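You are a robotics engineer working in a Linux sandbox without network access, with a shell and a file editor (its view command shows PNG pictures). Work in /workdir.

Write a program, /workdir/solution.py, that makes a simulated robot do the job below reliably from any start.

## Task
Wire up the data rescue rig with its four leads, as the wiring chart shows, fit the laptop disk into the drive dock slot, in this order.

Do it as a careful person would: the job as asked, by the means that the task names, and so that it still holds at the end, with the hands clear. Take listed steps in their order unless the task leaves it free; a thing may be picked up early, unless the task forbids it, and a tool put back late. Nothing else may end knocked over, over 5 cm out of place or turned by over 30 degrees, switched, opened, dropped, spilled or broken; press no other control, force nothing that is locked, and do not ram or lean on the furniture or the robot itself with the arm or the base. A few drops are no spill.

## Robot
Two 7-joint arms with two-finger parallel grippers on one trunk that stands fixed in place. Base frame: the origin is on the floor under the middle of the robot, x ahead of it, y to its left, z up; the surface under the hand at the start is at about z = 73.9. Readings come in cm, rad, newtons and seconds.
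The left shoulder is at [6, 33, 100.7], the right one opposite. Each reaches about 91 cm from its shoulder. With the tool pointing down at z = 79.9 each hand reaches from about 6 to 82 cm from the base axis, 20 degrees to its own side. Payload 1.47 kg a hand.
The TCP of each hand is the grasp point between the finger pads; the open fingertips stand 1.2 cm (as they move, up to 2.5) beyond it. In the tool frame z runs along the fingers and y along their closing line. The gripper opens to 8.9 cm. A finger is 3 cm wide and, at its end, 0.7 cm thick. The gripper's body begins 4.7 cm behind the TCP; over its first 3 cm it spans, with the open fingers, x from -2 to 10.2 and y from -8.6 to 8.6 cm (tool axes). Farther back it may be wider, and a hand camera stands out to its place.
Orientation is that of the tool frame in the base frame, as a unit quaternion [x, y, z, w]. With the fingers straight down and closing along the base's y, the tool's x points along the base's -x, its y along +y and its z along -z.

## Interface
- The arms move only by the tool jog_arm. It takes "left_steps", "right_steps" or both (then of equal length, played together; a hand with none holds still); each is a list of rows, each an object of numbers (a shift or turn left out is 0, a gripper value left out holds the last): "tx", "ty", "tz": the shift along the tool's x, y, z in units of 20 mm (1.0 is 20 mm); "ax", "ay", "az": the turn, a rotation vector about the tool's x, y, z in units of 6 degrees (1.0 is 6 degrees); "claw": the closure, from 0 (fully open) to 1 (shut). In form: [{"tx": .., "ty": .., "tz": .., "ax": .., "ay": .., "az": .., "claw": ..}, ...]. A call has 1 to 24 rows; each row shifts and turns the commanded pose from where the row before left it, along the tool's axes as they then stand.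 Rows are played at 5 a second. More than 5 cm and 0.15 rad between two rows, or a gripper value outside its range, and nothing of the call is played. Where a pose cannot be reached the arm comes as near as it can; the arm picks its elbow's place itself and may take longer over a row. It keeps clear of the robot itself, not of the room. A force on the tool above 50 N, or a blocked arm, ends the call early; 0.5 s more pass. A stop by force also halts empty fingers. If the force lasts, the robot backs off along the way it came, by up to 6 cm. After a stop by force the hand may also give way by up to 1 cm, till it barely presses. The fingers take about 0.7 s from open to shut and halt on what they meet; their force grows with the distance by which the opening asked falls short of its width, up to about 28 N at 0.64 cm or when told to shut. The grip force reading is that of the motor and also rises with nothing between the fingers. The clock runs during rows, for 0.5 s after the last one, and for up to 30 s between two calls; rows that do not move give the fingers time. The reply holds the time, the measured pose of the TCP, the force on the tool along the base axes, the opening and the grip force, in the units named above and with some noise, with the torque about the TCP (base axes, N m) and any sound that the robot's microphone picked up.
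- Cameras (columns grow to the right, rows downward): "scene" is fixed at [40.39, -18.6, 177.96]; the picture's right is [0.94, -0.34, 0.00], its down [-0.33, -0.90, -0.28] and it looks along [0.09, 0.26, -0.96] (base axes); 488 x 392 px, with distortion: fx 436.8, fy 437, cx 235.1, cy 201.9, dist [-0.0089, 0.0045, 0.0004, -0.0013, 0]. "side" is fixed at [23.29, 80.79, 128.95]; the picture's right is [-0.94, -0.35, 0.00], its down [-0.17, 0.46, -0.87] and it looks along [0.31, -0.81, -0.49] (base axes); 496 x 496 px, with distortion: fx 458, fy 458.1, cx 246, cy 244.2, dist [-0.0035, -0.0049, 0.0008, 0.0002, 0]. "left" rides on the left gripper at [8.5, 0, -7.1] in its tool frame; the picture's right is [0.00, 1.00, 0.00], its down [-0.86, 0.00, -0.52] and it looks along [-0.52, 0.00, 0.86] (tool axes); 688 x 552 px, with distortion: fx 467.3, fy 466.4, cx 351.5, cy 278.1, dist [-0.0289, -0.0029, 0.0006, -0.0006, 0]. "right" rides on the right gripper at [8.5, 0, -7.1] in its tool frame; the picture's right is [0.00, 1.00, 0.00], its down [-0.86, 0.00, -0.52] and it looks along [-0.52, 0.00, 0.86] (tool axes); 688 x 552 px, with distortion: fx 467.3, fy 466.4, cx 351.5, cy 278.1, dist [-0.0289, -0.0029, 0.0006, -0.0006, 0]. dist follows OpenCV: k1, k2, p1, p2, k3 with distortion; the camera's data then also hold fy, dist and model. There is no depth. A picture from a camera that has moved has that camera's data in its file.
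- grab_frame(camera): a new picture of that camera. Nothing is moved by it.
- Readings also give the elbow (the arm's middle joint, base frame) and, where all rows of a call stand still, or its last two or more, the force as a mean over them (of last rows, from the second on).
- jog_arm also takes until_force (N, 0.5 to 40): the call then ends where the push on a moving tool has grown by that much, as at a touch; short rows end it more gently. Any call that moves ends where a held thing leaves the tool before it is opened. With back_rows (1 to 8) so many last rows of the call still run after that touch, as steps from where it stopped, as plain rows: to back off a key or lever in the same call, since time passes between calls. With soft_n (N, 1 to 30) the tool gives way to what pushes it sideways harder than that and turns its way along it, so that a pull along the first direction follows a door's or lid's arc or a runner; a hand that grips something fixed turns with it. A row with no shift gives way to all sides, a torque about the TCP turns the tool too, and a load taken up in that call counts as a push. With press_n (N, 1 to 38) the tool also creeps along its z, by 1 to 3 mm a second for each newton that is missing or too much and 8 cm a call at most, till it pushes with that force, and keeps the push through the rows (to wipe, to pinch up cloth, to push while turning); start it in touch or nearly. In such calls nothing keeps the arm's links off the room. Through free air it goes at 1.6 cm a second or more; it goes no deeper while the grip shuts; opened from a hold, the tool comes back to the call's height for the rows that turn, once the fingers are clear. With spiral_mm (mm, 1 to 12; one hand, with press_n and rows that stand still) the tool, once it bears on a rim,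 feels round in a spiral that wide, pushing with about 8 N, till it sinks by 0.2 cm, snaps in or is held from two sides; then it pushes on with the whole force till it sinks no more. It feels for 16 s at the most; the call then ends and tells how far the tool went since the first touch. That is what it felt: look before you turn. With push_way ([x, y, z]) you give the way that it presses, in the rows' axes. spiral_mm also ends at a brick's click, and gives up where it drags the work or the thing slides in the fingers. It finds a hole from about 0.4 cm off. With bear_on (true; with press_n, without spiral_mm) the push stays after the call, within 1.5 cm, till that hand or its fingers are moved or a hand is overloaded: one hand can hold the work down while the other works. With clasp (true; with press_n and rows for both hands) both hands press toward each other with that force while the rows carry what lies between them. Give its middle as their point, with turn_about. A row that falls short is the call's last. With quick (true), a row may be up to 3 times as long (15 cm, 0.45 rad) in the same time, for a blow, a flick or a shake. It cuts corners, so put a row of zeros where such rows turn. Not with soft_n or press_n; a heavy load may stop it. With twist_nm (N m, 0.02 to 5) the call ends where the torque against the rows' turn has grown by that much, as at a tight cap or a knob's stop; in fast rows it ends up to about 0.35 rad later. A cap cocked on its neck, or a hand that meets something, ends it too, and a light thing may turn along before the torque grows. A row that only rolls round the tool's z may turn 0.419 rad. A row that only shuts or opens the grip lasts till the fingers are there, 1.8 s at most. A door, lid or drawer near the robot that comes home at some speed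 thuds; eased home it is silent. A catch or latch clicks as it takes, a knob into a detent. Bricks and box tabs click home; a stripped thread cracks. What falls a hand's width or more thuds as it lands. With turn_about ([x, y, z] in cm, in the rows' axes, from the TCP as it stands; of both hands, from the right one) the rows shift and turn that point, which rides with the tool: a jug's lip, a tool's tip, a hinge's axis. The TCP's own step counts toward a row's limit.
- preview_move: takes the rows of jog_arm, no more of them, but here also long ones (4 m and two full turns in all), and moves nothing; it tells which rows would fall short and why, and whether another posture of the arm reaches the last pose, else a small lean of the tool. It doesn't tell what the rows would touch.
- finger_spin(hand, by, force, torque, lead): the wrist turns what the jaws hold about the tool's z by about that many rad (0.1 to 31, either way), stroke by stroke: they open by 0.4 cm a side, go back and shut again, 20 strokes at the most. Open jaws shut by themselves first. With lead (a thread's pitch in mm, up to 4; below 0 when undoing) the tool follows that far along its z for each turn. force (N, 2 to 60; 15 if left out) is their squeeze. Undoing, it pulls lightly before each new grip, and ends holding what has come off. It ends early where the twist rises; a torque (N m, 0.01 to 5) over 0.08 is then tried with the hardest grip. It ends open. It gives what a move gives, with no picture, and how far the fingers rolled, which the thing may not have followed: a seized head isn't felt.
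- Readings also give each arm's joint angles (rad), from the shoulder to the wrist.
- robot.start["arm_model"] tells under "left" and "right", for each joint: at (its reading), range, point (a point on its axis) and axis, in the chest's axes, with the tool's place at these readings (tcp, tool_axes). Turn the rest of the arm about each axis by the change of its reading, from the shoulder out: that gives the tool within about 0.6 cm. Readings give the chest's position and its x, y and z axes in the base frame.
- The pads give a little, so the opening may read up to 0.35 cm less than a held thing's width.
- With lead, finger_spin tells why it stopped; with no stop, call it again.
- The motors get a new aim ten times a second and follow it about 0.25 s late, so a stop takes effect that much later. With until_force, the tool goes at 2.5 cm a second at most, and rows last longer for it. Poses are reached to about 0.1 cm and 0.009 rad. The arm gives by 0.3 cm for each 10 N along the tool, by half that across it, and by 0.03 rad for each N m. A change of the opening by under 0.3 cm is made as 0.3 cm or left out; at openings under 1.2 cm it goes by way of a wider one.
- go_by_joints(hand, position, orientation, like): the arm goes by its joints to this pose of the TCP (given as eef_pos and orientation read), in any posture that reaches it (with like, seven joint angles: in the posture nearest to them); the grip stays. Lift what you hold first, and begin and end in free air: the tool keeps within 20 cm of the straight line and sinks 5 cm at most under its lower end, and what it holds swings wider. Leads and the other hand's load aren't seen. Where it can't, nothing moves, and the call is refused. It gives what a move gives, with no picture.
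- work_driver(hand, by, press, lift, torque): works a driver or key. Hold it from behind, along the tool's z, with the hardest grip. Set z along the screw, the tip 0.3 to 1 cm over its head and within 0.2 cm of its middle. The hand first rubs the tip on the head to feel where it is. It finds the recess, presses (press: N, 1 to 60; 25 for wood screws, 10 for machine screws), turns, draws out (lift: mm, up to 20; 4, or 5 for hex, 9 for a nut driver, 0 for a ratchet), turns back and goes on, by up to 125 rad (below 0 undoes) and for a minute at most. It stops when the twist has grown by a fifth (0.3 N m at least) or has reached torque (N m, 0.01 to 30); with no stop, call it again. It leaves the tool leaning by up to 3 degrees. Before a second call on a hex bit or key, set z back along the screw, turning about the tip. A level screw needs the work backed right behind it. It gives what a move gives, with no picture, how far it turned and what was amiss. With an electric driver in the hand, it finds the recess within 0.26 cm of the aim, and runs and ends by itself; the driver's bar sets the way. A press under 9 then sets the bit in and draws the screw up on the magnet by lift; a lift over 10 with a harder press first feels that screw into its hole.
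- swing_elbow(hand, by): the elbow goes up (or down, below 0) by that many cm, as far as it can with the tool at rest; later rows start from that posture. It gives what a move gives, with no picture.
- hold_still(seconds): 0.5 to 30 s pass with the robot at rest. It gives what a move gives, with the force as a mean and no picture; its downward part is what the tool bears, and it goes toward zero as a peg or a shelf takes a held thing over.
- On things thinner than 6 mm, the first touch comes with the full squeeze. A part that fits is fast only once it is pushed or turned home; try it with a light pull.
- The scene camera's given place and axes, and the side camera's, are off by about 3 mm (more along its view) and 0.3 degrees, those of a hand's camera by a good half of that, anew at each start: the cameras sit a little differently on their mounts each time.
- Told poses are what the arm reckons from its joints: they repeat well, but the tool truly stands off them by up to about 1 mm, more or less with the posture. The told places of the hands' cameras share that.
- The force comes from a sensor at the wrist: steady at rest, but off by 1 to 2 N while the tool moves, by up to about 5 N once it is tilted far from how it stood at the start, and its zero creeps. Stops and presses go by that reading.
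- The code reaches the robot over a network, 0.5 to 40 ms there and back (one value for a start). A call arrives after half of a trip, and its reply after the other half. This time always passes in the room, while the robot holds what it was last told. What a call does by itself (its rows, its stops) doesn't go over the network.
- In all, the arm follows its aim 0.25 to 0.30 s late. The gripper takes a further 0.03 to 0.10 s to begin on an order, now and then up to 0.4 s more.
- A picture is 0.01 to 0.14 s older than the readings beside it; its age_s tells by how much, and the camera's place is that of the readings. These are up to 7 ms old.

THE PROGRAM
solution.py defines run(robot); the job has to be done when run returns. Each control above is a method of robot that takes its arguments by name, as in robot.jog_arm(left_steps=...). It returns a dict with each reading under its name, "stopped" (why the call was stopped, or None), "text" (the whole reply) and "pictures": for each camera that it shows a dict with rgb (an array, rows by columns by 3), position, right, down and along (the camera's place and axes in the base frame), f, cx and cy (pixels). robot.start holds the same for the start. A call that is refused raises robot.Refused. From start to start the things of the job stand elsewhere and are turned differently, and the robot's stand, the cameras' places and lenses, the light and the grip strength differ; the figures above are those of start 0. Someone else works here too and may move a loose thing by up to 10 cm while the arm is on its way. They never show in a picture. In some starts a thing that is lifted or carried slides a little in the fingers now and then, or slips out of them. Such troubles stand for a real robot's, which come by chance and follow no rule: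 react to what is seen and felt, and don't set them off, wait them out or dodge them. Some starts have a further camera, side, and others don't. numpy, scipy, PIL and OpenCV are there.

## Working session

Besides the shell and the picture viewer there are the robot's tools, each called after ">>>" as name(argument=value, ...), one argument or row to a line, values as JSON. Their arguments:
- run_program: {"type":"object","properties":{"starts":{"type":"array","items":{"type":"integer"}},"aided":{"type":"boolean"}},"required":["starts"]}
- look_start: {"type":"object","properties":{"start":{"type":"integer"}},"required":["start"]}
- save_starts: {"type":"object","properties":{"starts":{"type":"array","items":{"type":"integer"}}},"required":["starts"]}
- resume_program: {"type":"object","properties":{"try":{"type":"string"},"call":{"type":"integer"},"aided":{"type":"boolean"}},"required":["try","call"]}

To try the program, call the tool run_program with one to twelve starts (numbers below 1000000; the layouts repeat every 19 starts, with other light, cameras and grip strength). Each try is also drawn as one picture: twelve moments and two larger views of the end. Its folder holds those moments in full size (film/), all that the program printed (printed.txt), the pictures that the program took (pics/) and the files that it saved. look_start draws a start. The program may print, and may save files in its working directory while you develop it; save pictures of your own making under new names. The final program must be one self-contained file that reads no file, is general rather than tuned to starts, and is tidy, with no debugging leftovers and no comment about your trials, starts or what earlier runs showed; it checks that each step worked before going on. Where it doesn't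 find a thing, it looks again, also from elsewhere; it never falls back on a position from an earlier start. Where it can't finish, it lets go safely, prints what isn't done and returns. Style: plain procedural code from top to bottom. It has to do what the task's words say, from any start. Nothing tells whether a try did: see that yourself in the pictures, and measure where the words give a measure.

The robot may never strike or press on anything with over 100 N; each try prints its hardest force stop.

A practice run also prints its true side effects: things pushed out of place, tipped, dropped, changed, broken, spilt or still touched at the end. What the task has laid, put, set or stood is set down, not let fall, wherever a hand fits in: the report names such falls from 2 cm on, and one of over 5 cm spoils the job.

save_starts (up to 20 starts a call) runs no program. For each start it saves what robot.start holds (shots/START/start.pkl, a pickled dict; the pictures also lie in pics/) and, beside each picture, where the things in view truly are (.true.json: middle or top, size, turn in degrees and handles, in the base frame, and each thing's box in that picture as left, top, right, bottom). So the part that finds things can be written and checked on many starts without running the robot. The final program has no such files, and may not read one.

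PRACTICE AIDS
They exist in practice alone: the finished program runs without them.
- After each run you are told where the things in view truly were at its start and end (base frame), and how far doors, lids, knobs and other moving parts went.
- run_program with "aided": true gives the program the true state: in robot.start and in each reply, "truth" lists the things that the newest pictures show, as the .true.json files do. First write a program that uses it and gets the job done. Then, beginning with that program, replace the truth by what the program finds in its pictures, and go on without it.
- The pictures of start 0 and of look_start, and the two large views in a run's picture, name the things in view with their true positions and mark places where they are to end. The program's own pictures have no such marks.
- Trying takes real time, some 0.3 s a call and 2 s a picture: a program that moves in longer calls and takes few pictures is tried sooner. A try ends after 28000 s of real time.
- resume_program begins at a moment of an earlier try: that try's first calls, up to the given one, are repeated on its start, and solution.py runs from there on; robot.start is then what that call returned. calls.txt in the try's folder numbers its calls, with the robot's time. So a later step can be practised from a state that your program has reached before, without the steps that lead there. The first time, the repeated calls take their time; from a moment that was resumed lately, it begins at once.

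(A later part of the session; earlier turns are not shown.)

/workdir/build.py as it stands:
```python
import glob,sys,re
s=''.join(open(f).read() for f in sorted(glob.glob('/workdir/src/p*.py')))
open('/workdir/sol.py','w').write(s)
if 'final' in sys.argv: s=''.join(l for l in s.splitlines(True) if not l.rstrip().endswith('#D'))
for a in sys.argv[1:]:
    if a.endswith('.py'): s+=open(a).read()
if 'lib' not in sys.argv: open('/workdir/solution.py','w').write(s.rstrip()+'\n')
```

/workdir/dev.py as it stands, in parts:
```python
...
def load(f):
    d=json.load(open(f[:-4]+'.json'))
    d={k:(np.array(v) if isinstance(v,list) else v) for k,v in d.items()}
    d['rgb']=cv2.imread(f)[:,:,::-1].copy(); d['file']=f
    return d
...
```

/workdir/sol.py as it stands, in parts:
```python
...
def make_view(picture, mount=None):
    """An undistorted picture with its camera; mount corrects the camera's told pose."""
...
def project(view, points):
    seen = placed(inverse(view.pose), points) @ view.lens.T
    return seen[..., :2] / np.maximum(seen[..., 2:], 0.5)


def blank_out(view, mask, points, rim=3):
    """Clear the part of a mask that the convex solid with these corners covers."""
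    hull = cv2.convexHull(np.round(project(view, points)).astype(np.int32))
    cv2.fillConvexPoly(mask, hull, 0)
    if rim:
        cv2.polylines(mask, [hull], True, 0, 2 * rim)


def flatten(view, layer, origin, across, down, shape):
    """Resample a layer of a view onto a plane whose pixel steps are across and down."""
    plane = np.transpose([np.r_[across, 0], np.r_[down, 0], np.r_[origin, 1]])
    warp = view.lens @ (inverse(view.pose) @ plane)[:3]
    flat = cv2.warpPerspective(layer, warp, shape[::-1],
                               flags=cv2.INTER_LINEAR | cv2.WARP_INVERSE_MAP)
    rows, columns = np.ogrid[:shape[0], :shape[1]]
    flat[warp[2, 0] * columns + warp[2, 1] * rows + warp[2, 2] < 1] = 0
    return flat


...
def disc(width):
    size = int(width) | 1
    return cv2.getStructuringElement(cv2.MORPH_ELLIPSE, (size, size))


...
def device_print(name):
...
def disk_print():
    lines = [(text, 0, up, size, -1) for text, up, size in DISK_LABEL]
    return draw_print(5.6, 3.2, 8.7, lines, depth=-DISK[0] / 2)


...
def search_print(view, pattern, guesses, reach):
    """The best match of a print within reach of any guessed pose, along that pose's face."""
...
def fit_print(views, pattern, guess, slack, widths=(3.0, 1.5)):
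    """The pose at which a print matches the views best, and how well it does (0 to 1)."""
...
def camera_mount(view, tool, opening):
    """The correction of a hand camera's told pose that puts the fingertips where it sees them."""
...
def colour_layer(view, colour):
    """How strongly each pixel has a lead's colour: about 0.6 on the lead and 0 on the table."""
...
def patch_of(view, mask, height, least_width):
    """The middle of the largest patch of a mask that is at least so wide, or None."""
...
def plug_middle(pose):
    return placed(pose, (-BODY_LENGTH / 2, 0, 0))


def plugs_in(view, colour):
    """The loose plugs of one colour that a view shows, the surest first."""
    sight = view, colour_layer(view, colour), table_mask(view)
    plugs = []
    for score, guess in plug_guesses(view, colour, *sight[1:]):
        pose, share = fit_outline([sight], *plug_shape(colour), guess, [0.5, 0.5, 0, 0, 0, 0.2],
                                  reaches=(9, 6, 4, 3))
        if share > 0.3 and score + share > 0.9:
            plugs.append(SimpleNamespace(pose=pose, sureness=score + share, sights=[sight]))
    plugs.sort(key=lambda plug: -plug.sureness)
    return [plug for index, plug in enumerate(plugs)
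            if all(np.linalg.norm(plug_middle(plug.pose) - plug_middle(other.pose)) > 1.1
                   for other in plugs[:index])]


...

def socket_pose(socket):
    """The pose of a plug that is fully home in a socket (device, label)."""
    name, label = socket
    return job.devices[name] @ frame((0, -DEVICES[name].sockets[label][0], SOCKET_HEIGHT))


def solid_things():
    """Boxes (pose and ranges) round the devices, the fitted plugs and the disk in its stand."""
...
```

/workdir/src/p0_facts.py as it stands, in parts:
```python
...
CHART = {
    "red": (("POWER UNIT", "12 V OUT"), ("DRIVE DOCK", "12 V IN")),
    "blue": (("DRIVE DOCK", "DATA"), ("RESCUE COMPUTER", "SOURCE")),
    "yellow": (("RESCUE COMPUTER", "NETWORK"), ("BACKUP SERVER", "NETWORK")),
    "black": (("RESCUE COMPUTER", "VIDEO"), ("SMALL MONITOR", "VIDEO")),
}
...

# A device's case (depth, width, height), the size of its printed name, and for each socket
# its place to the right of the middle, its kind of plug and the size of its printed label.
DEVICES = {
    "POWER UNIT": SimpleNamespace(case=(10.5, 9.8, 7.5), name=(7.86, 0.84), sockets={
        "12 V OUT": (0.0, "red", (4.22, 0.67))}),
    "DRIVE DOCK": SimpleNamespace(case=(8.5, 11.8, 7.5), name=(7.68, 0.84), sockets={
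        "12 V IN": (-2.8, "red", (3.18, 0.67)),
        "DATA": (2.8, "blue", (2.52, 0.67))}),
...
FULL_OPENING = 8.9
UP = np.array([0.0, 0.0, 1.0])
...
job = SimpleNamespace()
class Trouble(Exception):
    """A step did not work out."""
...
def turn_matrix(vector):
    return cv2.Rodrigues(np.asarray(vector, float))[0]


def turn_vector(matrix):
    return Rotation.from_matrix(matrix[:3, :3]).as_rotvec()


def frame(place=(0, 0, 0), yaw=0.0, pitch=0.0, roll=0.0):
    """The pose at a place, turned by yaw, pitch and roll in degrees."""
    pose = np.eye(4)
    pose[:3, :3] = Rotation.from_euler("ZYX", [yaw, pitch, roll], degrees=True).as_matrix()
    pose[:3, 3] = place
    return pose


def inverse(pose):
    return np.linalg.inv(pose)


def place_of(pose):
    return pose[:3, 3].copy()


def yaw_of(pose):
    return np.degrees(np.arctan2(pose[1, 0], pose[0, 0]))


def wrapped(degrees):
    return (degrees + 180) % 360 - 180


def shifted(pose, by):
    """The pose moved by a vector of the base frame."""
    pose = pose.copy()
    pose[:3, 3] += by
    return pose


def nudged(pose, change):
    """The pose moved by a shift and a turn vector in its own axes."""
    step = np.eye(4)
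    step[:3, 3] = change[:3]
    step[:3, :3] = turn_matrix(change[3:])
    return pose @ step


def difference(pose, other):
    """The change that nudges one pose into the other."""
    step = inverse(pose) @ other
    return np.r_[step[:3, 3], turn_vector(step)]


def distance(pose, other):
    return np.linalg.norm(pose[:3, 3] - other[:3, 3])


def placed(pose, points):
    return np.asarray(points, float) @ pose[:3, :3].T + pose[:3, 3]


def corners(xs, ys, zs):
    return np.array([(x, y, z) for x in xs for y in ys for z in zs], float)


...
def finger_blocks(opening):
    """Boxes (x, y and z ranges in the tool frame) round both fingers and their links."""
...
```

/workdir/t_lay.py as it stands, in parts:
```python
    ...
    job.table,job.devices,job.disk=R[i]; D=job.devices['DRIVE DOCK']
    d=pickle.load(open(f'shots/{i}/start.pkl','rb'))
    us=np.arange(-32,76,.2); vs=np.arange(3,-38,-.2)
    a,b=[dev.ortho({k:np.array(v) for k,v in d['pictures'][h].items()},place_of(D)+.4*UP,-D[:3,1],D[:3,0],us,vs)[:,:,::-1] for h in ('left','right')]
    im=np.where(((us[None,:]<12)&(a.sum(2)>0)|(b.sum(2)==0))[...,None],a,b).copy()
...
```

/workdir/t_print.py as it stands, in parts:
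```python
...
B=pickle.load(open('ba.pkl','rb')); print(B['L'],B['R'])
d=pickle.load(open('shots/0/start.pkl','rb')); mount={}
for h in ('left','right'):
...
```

View /workdir/v/a.png

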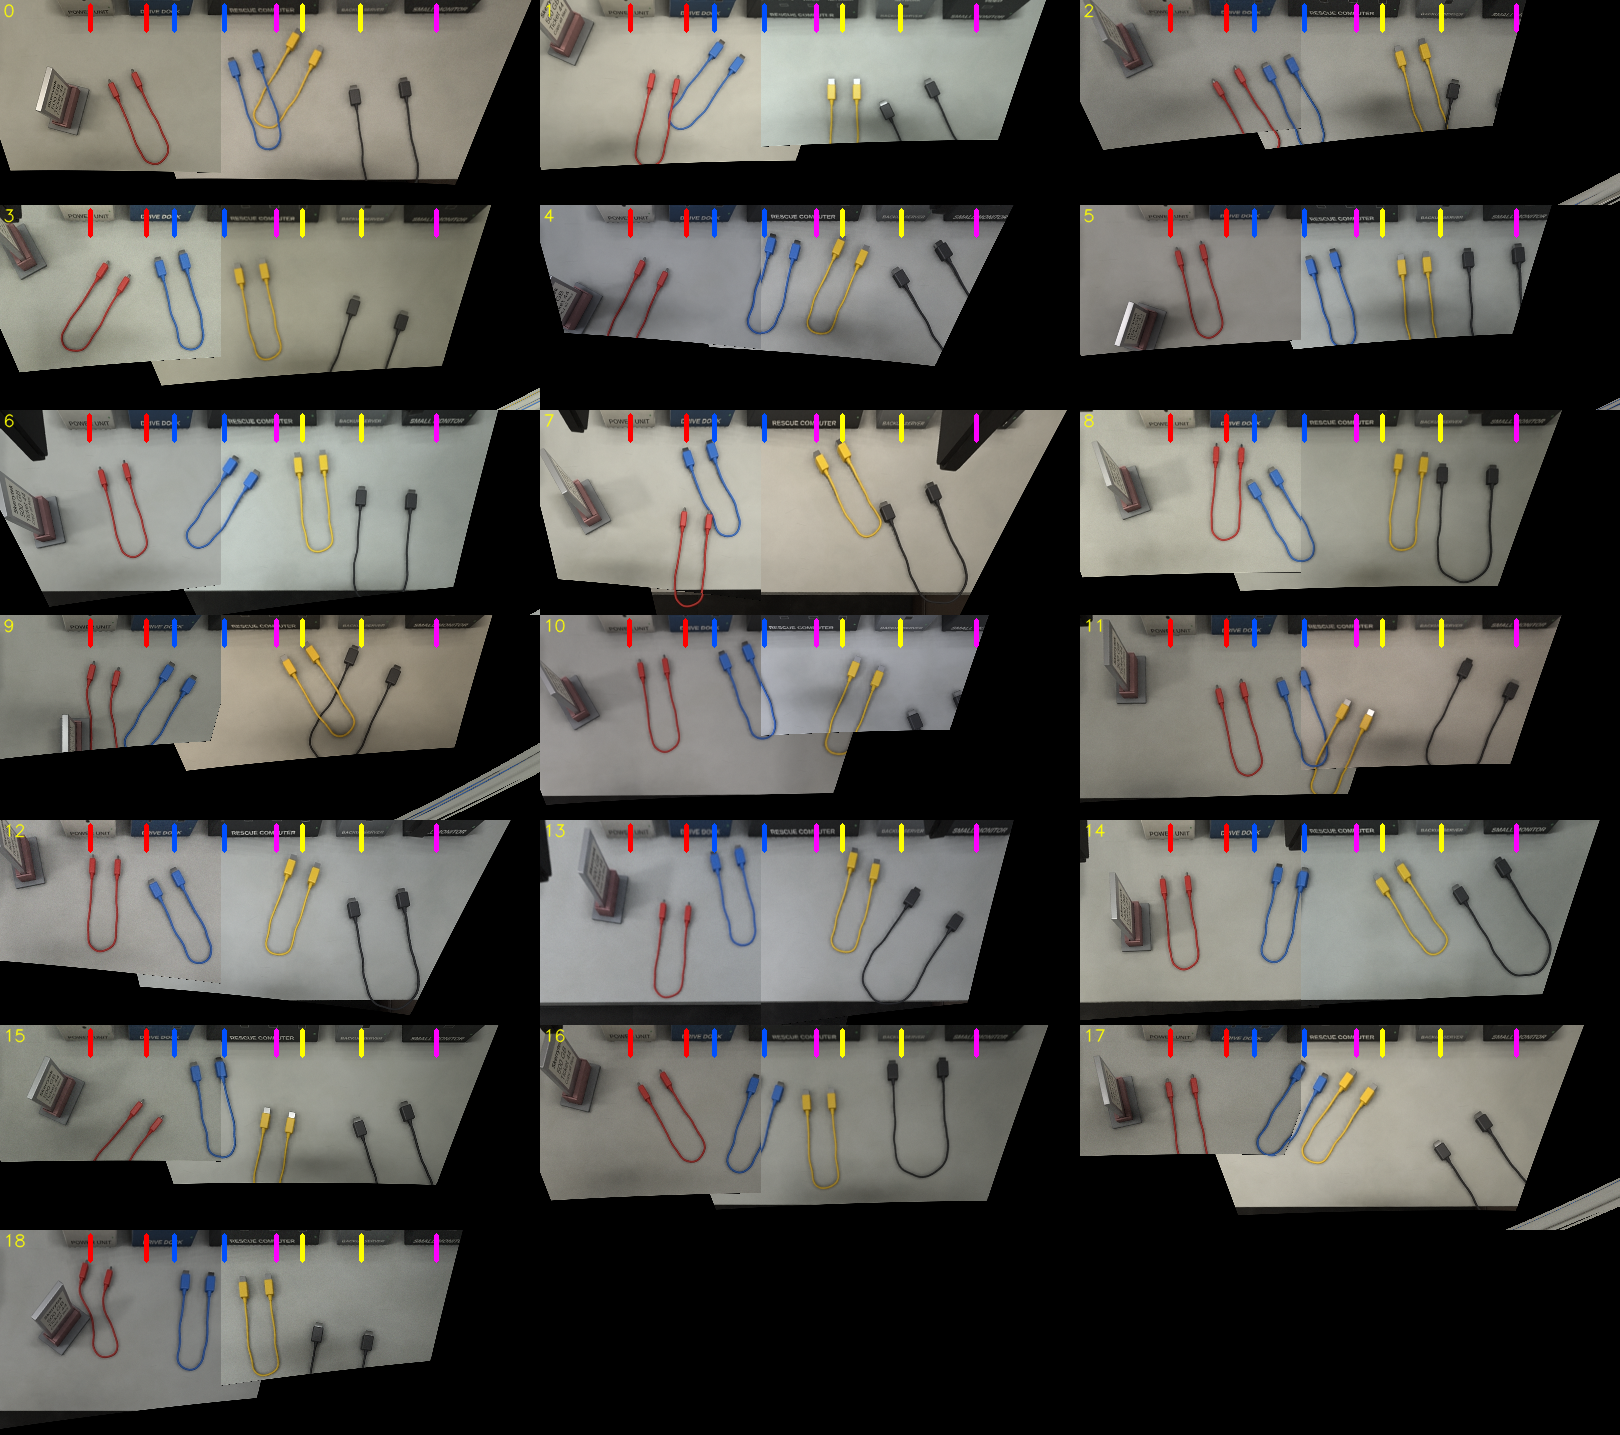

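```bash
cd /workdir && cat > src/p3_arms.py <<'E'
# ----------------------------------------------------------------------------------------
# The arms' postures
# ----------------------------------------------------------------------------------------

def tool_pose(place, yaw=0.0, tilt=0.0, lean=0.0):
    """Fingers down and the camera looking along the yaw; tilt swings the fingertips forward."""
    return frame(place, yaw, roll=lean) @ frame(pitch=180 - tilt)


def make_hand(name, start):
    """An arm's chain of joints in the base frame, and the told pose of its camera on the tool."""
    model = start["arm_model"][name]
    chest = frame(start["chest position"])
    chest[:3, :3] = Rotation.from_matrix(np.transpose(start["chest axes"])).as_matrix()
    end = frame(model["tcp"])
    end[:3, :3] = Rotation.from_matrix(np.transpose(model["tool_axes"])).as_matrix()
    axes = np.array(model["axis"]) @ chest[:3, :3].T
    hand = SimpleNamespace(
        name=name, side=1 if name == "left" else -1, at=np.array(model["at"]),
        limits=np.transpose(model["range"]), points=placed(chest, model["point"]),
        axes=axes / np.linalg.norm(axes, axis=1, keepdims=True), end=chest @ end,
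        mount=np.eye(4), parked=False, load=None)
    hand.aim = tool_of(hand)
    hand.camera = inverse(hand.aim) @ make_view(start["pictures"][name]).pose
    return hand


def tool_of(hand):
    pose = frame(job.reading[hand.name + "_eef_pos"])
    pose[:3, :3] = Rotation.from_quat(job.reading[hand.name + "_orientation"]).as_matrix()
    return pose


def joints_of(hand):
    return np.array(job.reading[hand.name + "_joint angles"], float)


def force_on(hand):
    return np.array(job.reading[hand.name + "_ft_force"], float)


def opening_of(hand):
    return job.reading[hand.name + "_grip_width"]


def forward(hand, joints):
    """The tool's pose, and a point and the axis of every joint, at these joint angles."""
    moved, points, axes = np.eye(4), [], []
    for point, axis, angle in zip(hand.points, hand.axes, joints - hand.at):
        points.append(placed(moved, point))
        axes.append(moved[:3, :3] @ axis)
        hinge = np.eye(4)
        hinge[:3, :3] = turn_matrix(axis * angle)
        hinge[:3, 3] = point - hinge[:3, :3] @ point
        moved = moved @ hinge
    return moved @ hand.end, np.array(points), np.array(axes)


def swivel_of(points):
    """How far the elbow is swung to the left about the line from shoulder to wrist."""
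    (x, y, z), elbow = points[4] - points[0], points[3] - points[0]
    left = np.array([-y, x, 0]) * np.sqrt(x * x + y * y + z * z)
    return np.arctan2(elbow @ left, elbow @ [-x * z, -y * z, x * x + y * y])


def solve_joints(hand, pose, joints, swivel=None):
    """Joint angles near the given ones that reach a pose, with that swivel if given, or None."""
    for _ in range(30):
        now, points, axes = forward(hand, joints)
        error = np.r_[(pose[:3, 3] - now[:3, 3]) / 30, turn_vector(pose[:3, :3] @ now[:3, :3].T)]
        slopes = np.vstack([np.cross(axes, now[:3, 3] - points).T / 30, axes.T])
        if swivel is not None:
            row, swung = np.zeros(7), swivel_of(points)
            for joint in range(4):
                trial = points.copy()
                trial[joint:] += 1e-4 * np.cross(axes[joint], points[joint:] - points[joint])
                row[joint] = (swivel_of(trial) - swung) / 1e-4
            error, slopes = np.r_[error, swivel - swung], np.vstack([slopes, row])
        if np.abs(error).max() < 5e-4:
            return joints
        step = slopes.T @ np.linalg.solve(slopes @ slopes.T + 1e-5 * np.eye(len(error)), error)
        joints = joints + step * min(1, 0.5 / np.abs(step).max())
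    return None


def postures(hand, pose):
    """The best (cost, joints) that reach a pose, for either sign of the wrist's roll.

    The roll's stop lies where the camera faces the shoulder, so what is held cannot be
    taken from one sign to the other. Swinging the elbow moves the stop out of the way.
    """
    best = {}
    x, y, _ = place_of(pose) - hand.points[0]
    upright = solve_joints(hand, pose, np.array(
        [-hand.side * np.arctan2(y, x), 0.4, 0, 2.1, 0, 0.7,
         np.radians(yaw_of(pose)) * -1 + np.arctan2(y, x)]), 0.0)
    for way in (-1, 1):
        joints = upright
        for swivel in range(0, 49, 12):
            if joints is not None:
                joints = solve_joints(hand, pose, joints, np.radians(way * swivel))
            if joints is None:
                break
            if np.cos(joints[2]) < 0:
                joints = joints * [1, -1, 1, 1, 1, 1, 1] + [np.pi, 0, np.pi, 0, 0, 0, 0]
            joints = np.radians(wrapped(np.degrees(joints)))
            margin = np.minimum(joints - hand.limits[0], hand.limits[1] - joints)
            cost = (swivel / 40) ** 2 + 8 * max(0.35 - margin.min(), 0) + 2 * max(1 - joints[3], 0)
            sign = np.sign(joints[6])
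            if (margin.min() > 0.15 and joints[3] > 0.5 and elbow_is_free(hand, joints)
                    and cost < best.get(sign, (np.inf,))[0]):
                best[sign] = cost, joints
    return best


def elbow_is_free(hand, joints):
    """Whether the elbow keeps away from the wall at the monitor's end of the bench."""
    elbow = forward(hand, joints)[1][3]
    if elbow[1] > job.hands["right"].points[0, 1] - 5:
        return True
    monitor = job.devices.get("SMALL MONITOR")
    return monitor is not None and placed(inverse(monitor), elbow)[1] > -11


# ----------------------------------------------------------------------------------------
# Moving
# ----------------------------------------------------------------------------------------

CRUISE_HEIGHT = 16.0


def jog(hand, goal, step=2.0, **options):
    """Move the tool straight to a near pose in steps of that length; tell if it was stopped."""
    start, change = hand.aim, difference(hand.aim, goal)
    count = int(max(np.linalg.norm(change[:3]) / step, np.linalg.norm(change[3:]) / 0.12)) + 1
    count = min(count, 24)
    rows = []
    for index in range(count):
        shift = turn_matrix(change[3:] * index / count).T @ change[:3] / count / 2
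        turn = np.degrees(change[3:]) / count / 6
        rows.append(dict(zip(("tx", "ty", "tz", "ax", "ay", "az"), map(float, (*shift, *turn)))))
    job.reading = job.robot.jog_arm(**{hand.name + "_steps": rows}, **options)
    now, stopped = tool_of(hand), bool(job.reading["stopped"])
    hand.aim = goal
    if stopped and "until_force" in options:
        way = place_of(goal) - place_of(start)
        short = (place_of(goal) - place_of(now)) @ way / (way @ way + 1e-9)
        hand.aim = shifted(goal, -short * way)
    elif stopped or distance(now, goal) > 0.5 + 0.1 * np.linalg.norm(force_on(hand)):
        print("  jog short", job.reading["stopped"], place_of(now) - place_of(goal))  #D
        hand.aim = now
    return stopped


def settle(hand, goal):
    """Bring the tool to a near pose as exactly as the arm allows."""
    jog(hand, goal, step=0.8)
    for _ in range(2):
        error = place_of(goal) - place_of(tool_of(hand))
        if not 0.04 < np.abs(error[1:]).max() < 0.4:
            break
        jog(hand, shifted(hand.aim, 0.8 * error))


def set_opening(hand, opening):
    claw = float(np.clip(1 - opening / FULL_OPENING, 0, 1))
    if opening == 0 or abs(opening - opening_of(hand)) > 0.15:
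        job.reading = job.robot.jog_arm(**{hand.name + "_steps": [{"claw": claw}]})


def waypoints(hand, start, end, stray, depth=3):
    """Stops (pose, joints) up to the end, between which moves by joints stay nearly straight."""
    joints = (start[1] + end[1]) / 2
    halfway = forward(hand, joints)[0]
    wanted = shifted(halfway, (place_of(start[0]) + place_of(end[0])) / 2 - place_of(halfway))
    if abs(start[1][6] - end[1][6]) < 2:
        wanted[:3, :3] = nudged(start[0], difference(start[0], end[0]) / 2)[:3, :3]
    off = distance(halfway, wanted) + 4 * np.linalg.norm(difference(halfway, wanted)[3:])
    joints = solve_joints(hand, wanted, joints) if depth and off > stray else None
    if joints is None or (joints < hand.limits[0]).any() or (joints > hand.limits[1]).any():
        return [end]
    return (waypoints(hand, start, (wanted, joints), stray, depth - 1)
            + waypoints(hand, (wanted, joints), end, stray, depth - 1))


def travel(hand, goal, sign=None, stray=0.8):
    """Move the tool nearly straight to a pose, in the best posture with that sign of roll."""
    options = postures(hand, goal)
    sign = sign or np.sign(joints_of(hand)[6])
    if sign not in options:
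        raise Trouble("a pose is out of the %s arm's reach" % hand.name)
    start, end = (tool_of(hand), joints_of(hand)), (goal, options[sign][1])
    for pose, joints in waypoints(hand, start, end, stray):
        try:
            job.reading = job.robot.go_by_joints(
                hand=hand.name, position=place_of(pose).tolist(), like=joints.tolist(),
                orientation=Rotation.from_matrix(pose[:3, :3]).as_quat().tolist())
        except job.robot.Refused as refusal:
            raise Trouble("the %s arm refused a move: %s" % (hand.name, refusal)) from None
        hand.aim = pose
        if np.abs(joints_of(hand) - joints).max() > 0.5: print("  posture", joints, joints_of(hand))  #D
        if job.reading["stopped"] or distance(tool_of(hand), pose) > 1.0:
            hand.aim = tool_of(hand)
            print("  stop", job.reading["stopped"], place_of(pose), place_of(hand.aim), force_on(hand))  #D
            raise Trouble("the %s arm was held up on its way" % hand.name)


def rise(hand):
    """Take an empty hand straight up until it is above everything on the table."""
    lack = job.table + CRUISE_HEIGHT - hand.aim[2, 3]
    if lack > 1:
        goal = shifted(hand.aim, UP * lack)
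        if np.sign(joints_of(hand)[6]) in postures(hand, goal):
            travel(hand, goal)
        else:
            jog(hand, goal, step=3.0)


def rest_pose(hand, sign):
    """A pose in free air in front of the hand's own shoulder, clear of the other arm's work."""
    place = np.r_[hand.points[0, :2] + (28, 5), job.table + 27]
    return tool_pose(place, 10 + sign * 35)


def park(hand):
    if not hand.parked:
        rise(hand)
        travel(hand, rest_pose(hand, np.sign(joints_of(hand)[6])), stray=3.0)
        hand.parked = True


def fly(hand, goal, sign=None):
    """Take an empty hand over everything to a pose, with the other hand out of the way."""
    options, now = postures(hand, goal), np.sign(joints_of(hand)[6])
    if not options:
        raise Trouble("a pose is out of the %s arm's reach" % hand.name)
    sign = sign or min(options, key=lambda one: options[one][0] + 2 * (one != now))
    for other in job.hands.values():
        if other is not hand:
            park(other)
    hand.parked = False
    rise(hand)
    if sign != now:
        travel(hand, rest_pose(hand, now), stray=3.0)
        travel(hand, rest_pose(hand, sign), sign, stray=3.0)
    lack = job.table + CRUISE_HEIGHT - goal[2, 3]
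    if lack > 1:
        travel(hand, goal @ frame((0, 0, lack / goal[2, 2])), stray=2.0)
    travel(hand, goal, stray=0.8 if lack > 1 else 2.0)


def hand_view(hand, picture):
    """A view of a hand's camera, with the hand's own fingers masked."""
    view = make_view(picture, hand.mount)
    view.tool = view.pose @ inverse(hand.camera @ hand.mount)
    for block in finger_blocks(opening_of(hand)):
        blank_out(view, view.open, placed(view.tool, corners(*block)))
    return view


def look(hand):
    return hand_view(hand, job.robot.grab_frame(camera=hand.name)["pictures"][hand.name])


def look_at(target, yaw, tilt, span, hands=None):
    """A view of a place from that far, by the hand that gets there most easily, or None."""
    def effort(hand):
        return np.linalg.norm(target - hand.points[0]) + 12 * hand.parked

    for hand in sorted(hands or job.hands.values(), key=effort):
        tool = tool_pose((0, 0, 0), yaw, tilt)
        tool = shifted(tool, target - placed(tool @ hand.camera, (0, 0, span)))
        if postures(hand, tool):
            fly(hand, tool)
            set_opening(hand, FULL_OPENING)
            return look(hand)
    return None


E
cat > src/p4_survey.py <<'E'
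# ----------------------------------------------------------------------------------------
# Surveying the bench
# ----------------------------------------------------------------------------------------

def calibrate_camera(hand):
    """Find how a hand's camera sits on its mount, from the fingers against the bare table."""
    best = 0.4
    for aside in (5, -hand.side * 15, -hand.side * 28):
        target = np.r_[hand.points[0, :2] + (26, aside), job.table]
        yaw = np.degrees(np.arctan2(aside, 30)) + 25 * np.sign(joints_of(hand)[6])
        view = look_at(target, yaw, -25, 33, [hand])
        if view:
            mount, share = camera_mount(view, view.tool, opening_of(hand))
            print("mount", hand.name, place_of(hand.mount @ mount), round(share, 2))  #D
            if share > best:
                hand.mount, best = hand.mount @ mount, share
        if best > 0.7:
            return


def wide_views(first):
    """The given views, then new ones from above all along the bench."""
    yield from first
    for ahead, aside in ((55, 30), (55, 0), (42, 45), (42, 15), (68, 15), (55, -25)):
        view = look_at(np.array([ahead, aside, job.table]), 0, -5, 40)
        if view:
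            yield view


def locate_device(name, guess):
    """Look at a device's front near a guessed pose and note where it is; tell if it was there."""
    view = look_at(placed(guess, (0, 0, 4)), yaw_of(guess), 20, 29)
    if not view:
        return False
    guesses = [guess @ frame((depth, 0, 0), yaw) for depth in np.arange(-4.5, 5, 1.5)
               for yaw in (-12, -6, 0, 6, 12)]
    pose = search_print(view, device_print(name), guesses, 6.0)[1]
    pose, score = fit_print([view], device_print(name), pose, [2, 2, 2, 0, 0, 0.2])
    print(name, place_of(pose), round(yaw_of(pose), 1), round(score, 2))  #D
    if score > 0.55:
        job.devices[name] = pose
    return score > 0.55


def find_rig(start_views):
    """Find the blue dock, then the other devices along its row, and the table's height."""
    for view in wide_views(start_views):
        top = patch_of(view, colour_layer(view, "blue") > 0.22, job.table + 6, 3.2)
        if top is not None and locate_device("DRIVE DOCK", frame(top - (1, 0, 6))):
            break
    else:
        raise Trouble("the drive dock was not found")
    job.rig = job.devices["DRIVE DOCK"]
    job.table = job.rig[2, 3]
    for name, device in DEVICES.items():
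        guesses = (job.rig @ frame((0, aside - device.right, 0)) for aside in (0, 10, -10, 20, -20))
        if name not in job.devices and not any(locate_device(name, guess) for guess in guesses):
            raise Trouble("the %s was not found" % name.lower())
    job.table = np.median([pose[2, 3] for pose in job.devices.values()])
    for pose in job.devices.values():
        pose[:3, 3] += (job.table - pose[2, 3]) * (UP - pose[:3, 0])
    places = np.array([place_of(pose) for pose in job.devices.values()])
    slope = np.polyfit(places[:, 1], places[:, 0], 1)[0]
    job.rig = frame(place_of(job.rig), -np.degrees(np.arctan(slope)))


def stand_in(view):
    """Where a view shows the dull red drive stand, or None."""
    layer = colour_layer(view, "red")
    near_lead = cv2.dilate(np.uint8(layer > 0.4), disc(9)) > 0
    return patch_of(view, (layer > 0.1) & ~near_lead & (front_mask(view) > 0), job.table + 2.4, 1.3)


def find_disk(first_views):
    """Find the disk in its stand by its label."""
    for view in wide_views(first_views):
        stand = stand_in(view)
        for yaw in () if stand is None else (90, 30, 140, -40):
            close = look_at(stand + 4 * UP, yaw, 15, 27)
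            if not close:
                continue
            guesses = [frame(stand - 1.7 * UP, yaw + turn) @ frame((depth, 0, 0))
                       for turn in range(-56, 57, 8) for depth in np.arange(-3, 4.6, 1.5)]
            pose = search_print(close, disk_print(), guesses, 4.0)[1]
            pose, score = fit_print([close], disk_print(), pose, [2, 2, 2, 0, 0, 0.3])
            print("disk", stand, place_of(pose), round(yaw_of(pose), 1), round(score, 2))  #D
            if score > 0.55:
                job.stand = job.disk = pose
                return
    raise Trouble("the disk was not found")


def on_rig(place):
    """A place in the rig's frame: x is 0 at the devices' fronts, y runs to the left."""
    return placed(inverse(job.rig), place)


def lane_of(socket):
    return on_rig(place_of(socket_pose(socket)))[1]


def open_sockets(colour):
    return [socket for socket in CHART[colour] if socket not in job.fitted]


def lead_views(colour):
    """The views taken since anything was last touched, then new ones round a lead's sockets."""
    yield from list(job.views)
    middle = np.mean([lane_of(socket) for socket in CHART[colour]])
    for ahead, aside, yaw in ((-15, 0, 0), (-10, -9, 30), (-10, 9, -30), (-18, -22, 0),
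                              (-18, 22, 0), (-26, 0, 60), (-26, 0, -60)):
        view = look_at(placed(job.rig, (ahead, middle + aside, 0)), yaw_of(job.rig) + yaw, -10, 34)
        if view:
            job.views.append(view)
            yield view


def find_plugs(colour):
    """A lead's loose plugs, as many as it has open sockets if they can be seen."""
    wanted, found = len(open_sockets(colour)), []
    for view in lead_views(colour):
        found = distinct(found + plugs_in(view, colour))[:wanted]
        if len(found) == wanted and found[-1].sureness > 1.3:
            break
    print(" found", colour, [(on_rig(place_of(p.pose))[:2], round(yaw_of(p.pose)), round(float(p.sureness), 2)) for p in found])  #D
    return sorted(found, key=lambda plug: -on_rig(placed(plug.pose, (-5, 0, 0)))[1])


E
python - <<'E'
s=open('/workdir/src/p0_facts.py').read()
for n,r in (("POWER UNIT",-14),("DRIVE DOCK",0),("RESCUE COMPUTER",21),("BACKUP SERVER",40),("SMALL MONITOR",55)):
    s=s.replace(f'"{n}": SimpleNamespace(case=',f'"{n}": SimpleNamespace(right={r}, case=')
s=s.replace("""# A device's case (depth, width, height), the size of its printed name, and for each socket
# its place to the right of the middle, its kind of plug and the size of its printed label.""","""# For a device: how far to the right of the dock to look for it first, its case (depth, width,
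# height) and the size of its printed name. For each of its sockets: its place to the right of
# the middle, its kind of plug and the size of its printed label.""")
open('/workdir/src/p0_facts.py','w').write(s)
s=open('/workdir/src/p2_find.py').read()
i=s.index('    plugs.sort(key'); j=s.index('def socket_pose')
s=s[:i]+'''    return distinct(plugs)


def distinct(plugs):
    """The plugs, surest first, without those that lie on a surer one or on its strain relief."""
    kept = []
    for plug in sorted(plugs, key=lambda plug: -plug.sureness):
        seen_from = [placed(inverse(other.pose), plug_middle(plug.pose)) for other in kept]
        if not any(-6 < x < 1 and abs(y) < 1.05 for x, y, _ in seen_from):
            kept.append(plug)
    return kept


def front_mask(view):
    """Where a view shows the bench in front of the devices or beside their row."""
    mask = np.ones_like(view.open)
    rows, columns = np.ogrid[:mask.shape[0], :mask.shape[1]]
    rays = (inverse(job.rig) @ view.pose)[:3, :3] @ inverse(view.lens)
    ahead, aside, up = (ray[0] * columns + ray[1] * rows + ray[2] for ray in rays)
    x, y, z = on_rig(place_of(view.pose))
    run = z / np.maximum(-up, 0.05)
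    mask[x + run * ahead > np.where(y + run * aside > 22, 20, 4)] = 0
    return mask * view.open


def table_mask(view):
    """Where a view can show loose leads: not on the rig, the disk or the fitted plugs."""
    mask = front_mask(view)
    for pose, block in solid_things():
        blank_out(view, mask, placed(pose, corners(*block)), rim=2)
    return mask


'''+s[j:]
s=s.replace("SimpleNamespace(pose=pose, sureness=score + share, sights=[sight])","SimpleNamespace(colour=colour, pose=pose, sureness=score + share,\n                                         sight=sight)")
open('/workdir/src/p2_find.py','w').write(s)
s=open('/workdir/src/p1_vision.py').read()
i=s.index('    hull = cv2.convexHull(np.round'); j=s.index('def flatten')
s=s[:i]+'''    depth = placed(inverse(view.pose), points)[:, 2] - 1
    before, behind = np.flatnonzero(depth > 0), np.flatnonzero(depth <= 0)
    cuts = [(points[one] * depth[other] - points[other] * depth[one]) / (depth[other] - depth[one])
            for one in before for other in behind]
    if len(before):
        pixels = project(view, list(points[before]) + cuts)
        hull = cv2.convexHull(np.round(pixels).astype(np.int32))
        cv2.fillConvexPoly(mask, hull, 0)
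        cv2.polylines(mask, [hull], True, 0, 2 * rim)


'''+s[j:]
open('/workdir/src/p1_vision.py','w').write(s)
E
cat > t_arm.py <<'E'
from sol import *; import pickle,time
np.set_printoptions(precision=2,suppress=True,linewidth=160)
d=pickle.load(open('shots/0/start.pkl','rb')); job.reading=d; R=pickle.load(open('v/R.pkl','rb')); job.table,job.devices,job.disk=R[0]
job.hands={n:make_hand(n,d) for n in ('left','right')}
for n,h in job.hands.items():
    print(n,difference(tool_of(h),forward(h,joints_of(h))[0]))
    for P in [rest_pose(h,1),rest_pose(h,-1),tool_pose((60,h.side*30,80)),tool_pose((45,h.side*20,76),40),tool_pose((70,0,80)),tool_pose((40,h.side*33,97),0,-10),tool_pose((33,h.side*33+5,99),-15,-25),tool_pose((45,25,94),90,15)]:
        t=time.time(); o=postures(h,P); print(place_of(P),round(time.time()-t,3),*[f'{s} {c:.2f} {q} {np.abs(difference(P,forward(h,q)[0])).max():.2f}' for s,(c,q) in o.items()])
for i in range(19):
    d=pickle.load(open(f'shots/{i}/start.pkl','rb')); job.reading=d; job.table=74; D=R[i][1]['DRIVE DOCK']; job.rig=D; out=[]
    for n in ('left','right'):
        h=make_hand(n,d); v=hand_view(h,d['pictures'][n]); p=patch_of(v,colour_layer(v,'blue')>.22,80,3.2)
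        out.append(None if p is None else (p-place_of(D))[:2])
        if n=='left': p=stand_in(v); out.append(None if p is None else placed(inverse(R[i][2]),p)[:2])
    print(i,*out)
E
python build.py lib && python t_arm.py
```

```text
left [ 0.01  0.01 -0.05  0.   -0.   -0.  ]
[ 33.99  38.   100.9 ] 0.012 -1.0 0.00 [-0.18 -0.68 -0.    2.51 -0.    1.31 -2.53] 0.00
[ 33.99  38.   100.9 ] 0.011 1.0 0.00 [-0.18 -0.68 -0.    2.51 -0.    1.31  2.53] 0.00
[60. 30. 80.] 0.012 1.0 0.81 [ 0.93  0.76 -1.01  1.89  0.8   0.96  2.68] 0.00 -1.0 0.37 [-0.65  0.62  0.78  1.92 -0.57  0.85 -2.71] 0.00
[45. 20. 76.] 0.014 -1.0 0.00 [ 0.32  0.22  0.    2.47 -0.    0.45 -2.12] 0.00
[70.  0. 80.] 0.011 -1.0 0.78 [ 0.48  1.22  0.    0.61 -0.    1.31 -2.67] 0.01
[40. 33. 97.] 0.012 1.0 0.81 [-1.19 -0.61  1.    2.28  0.45  1.43  2.7 ] 0.00 -1.0 0.81 [ 1.19 -0.61 -1.    2.28 -0.45  1.43 -2.7 ] 0.00
[33. 38. 99.] 0.012 1.0 0.09 [-0.59 -0.37  0.47  2.29 -0.02  1.59  2.7 ] 0.00 -1.0 2.86 [ 1.26 -0.77 -1.02  2.24 -0.54  1.84 -2.88] 0.01
[45. 25. 94.] 0.014 -1.0 0.00 [ 0.33 -0.14 -0.    2.28 -0.28  1.11 -1.1 ] 0.00
right [ 0.03 -0.    0.02  0.   -0.   -0.  ]
[ 33.99 -28.   100.9 ] 0.01 1.0 0.00 [ 0.18 -0.68 -0.    2.51  0.    1.31  2.53] 0.01
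[ 33.99 -28.   100.9 ] 0.01 -1.0 0.00 [ 0.18 -0.68 -0.    2.51  0.    1.31 -2.53] 0.01
[ 60. -30.  80.] 0.012 -1.0 0.37 [-0.65  0.62  0.78  1.91 -0.57  0.85 -2.71] 0.00 1.0 0.81 [ 0.93  0.76 -1.01  1.89  0.8   0.96  2.68] 0.00
[ 45. -20.  76.] 0.013 1.0 0.09 [ 1.11  0.31 -0.74  2.45  0.45  0.5   2.44] 0.00
[70.  0. 80.] 0.011 -1.0 0.79 [ 0.48  1.22  0.    0.61 -0.    1.32 -2.67] 0.01
[ 40. -33.  97.] 0.012 -1.0 1.44 [ 0.96 -0.46 -0.84  2.29 -0.31  1.36 -2.84] 0.00 1.0 0.81 [-1.19 -0.61  1.    2.28  0.45  1.43  2.7 ] 0.00
[ 33. -28.  99.] 0.012 -1.0 0.09 [ 0.59 -0.37 -0.47  2.29  0.02  1.59 -2.7 ] 0.00 1.0 2.86 [-1.26 -0.77  1.02  2.24  0.54  1.84  2.88] 0.01
[45. 25. 94.] 0.012 1.0 0.00 [0.93 0.67 0.   1.23 0.18 1.03 2.43] 0.00
0 [2.16 0.08] [-0.95  0.  ] [2.88 0.24]
1 [ 2.26 -0.18] [-1.52  0.7 ] [ 2.16 -0.79]
2 [ 2.57 -0.43] [-0.83  1.32] [2.69 1.63]
3 [ 2.05 -0.18] [-0.54  2.  ] [2.79 4.16]
4 [2.64 0.05] [-0.85  0.3 ] [ 3.46 -0.52]
5 [ 3.36 -0.36] [-0.64 -0.45] [ 1.72 -4.96]
6 [ 2.3  -0.28] [-0.9   0.57] None
7 [2.12 0.15] [-0.27  3.58] None
8 [ 2.03 -0.04] [-1.    2.17] [1.93 4.82]
9 [3.43 2.15] None [ 3.03 -0.22]
10 [1.78 0.06] [-0.7   2.15] [ 2.43 -1.76]
11 [ 1.45 -0.31] [-1.23  1.37] [2.8  0.35]
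12 [ 2.52 -0.05] [-1.08  1.18] [1.13 1.77]
13 [ 1.98 -0.25] [-0.94  1.15] None
14 [ 2.32 -0.13] [-0.92  0.47] [3.62 1.78]
15 [2.43 0.19] [-1.02  0.06] [ 2.35 -0.34]
16 [ 1.14 -0.15] [-1.84  0.73] [1.79 2.64]
17 [2.16 2.29] [-0.87  1.05] [2.17 4.81]
18 [ 1.14 -0.39] [-1.78  0.18] [2.51 2.75]
```

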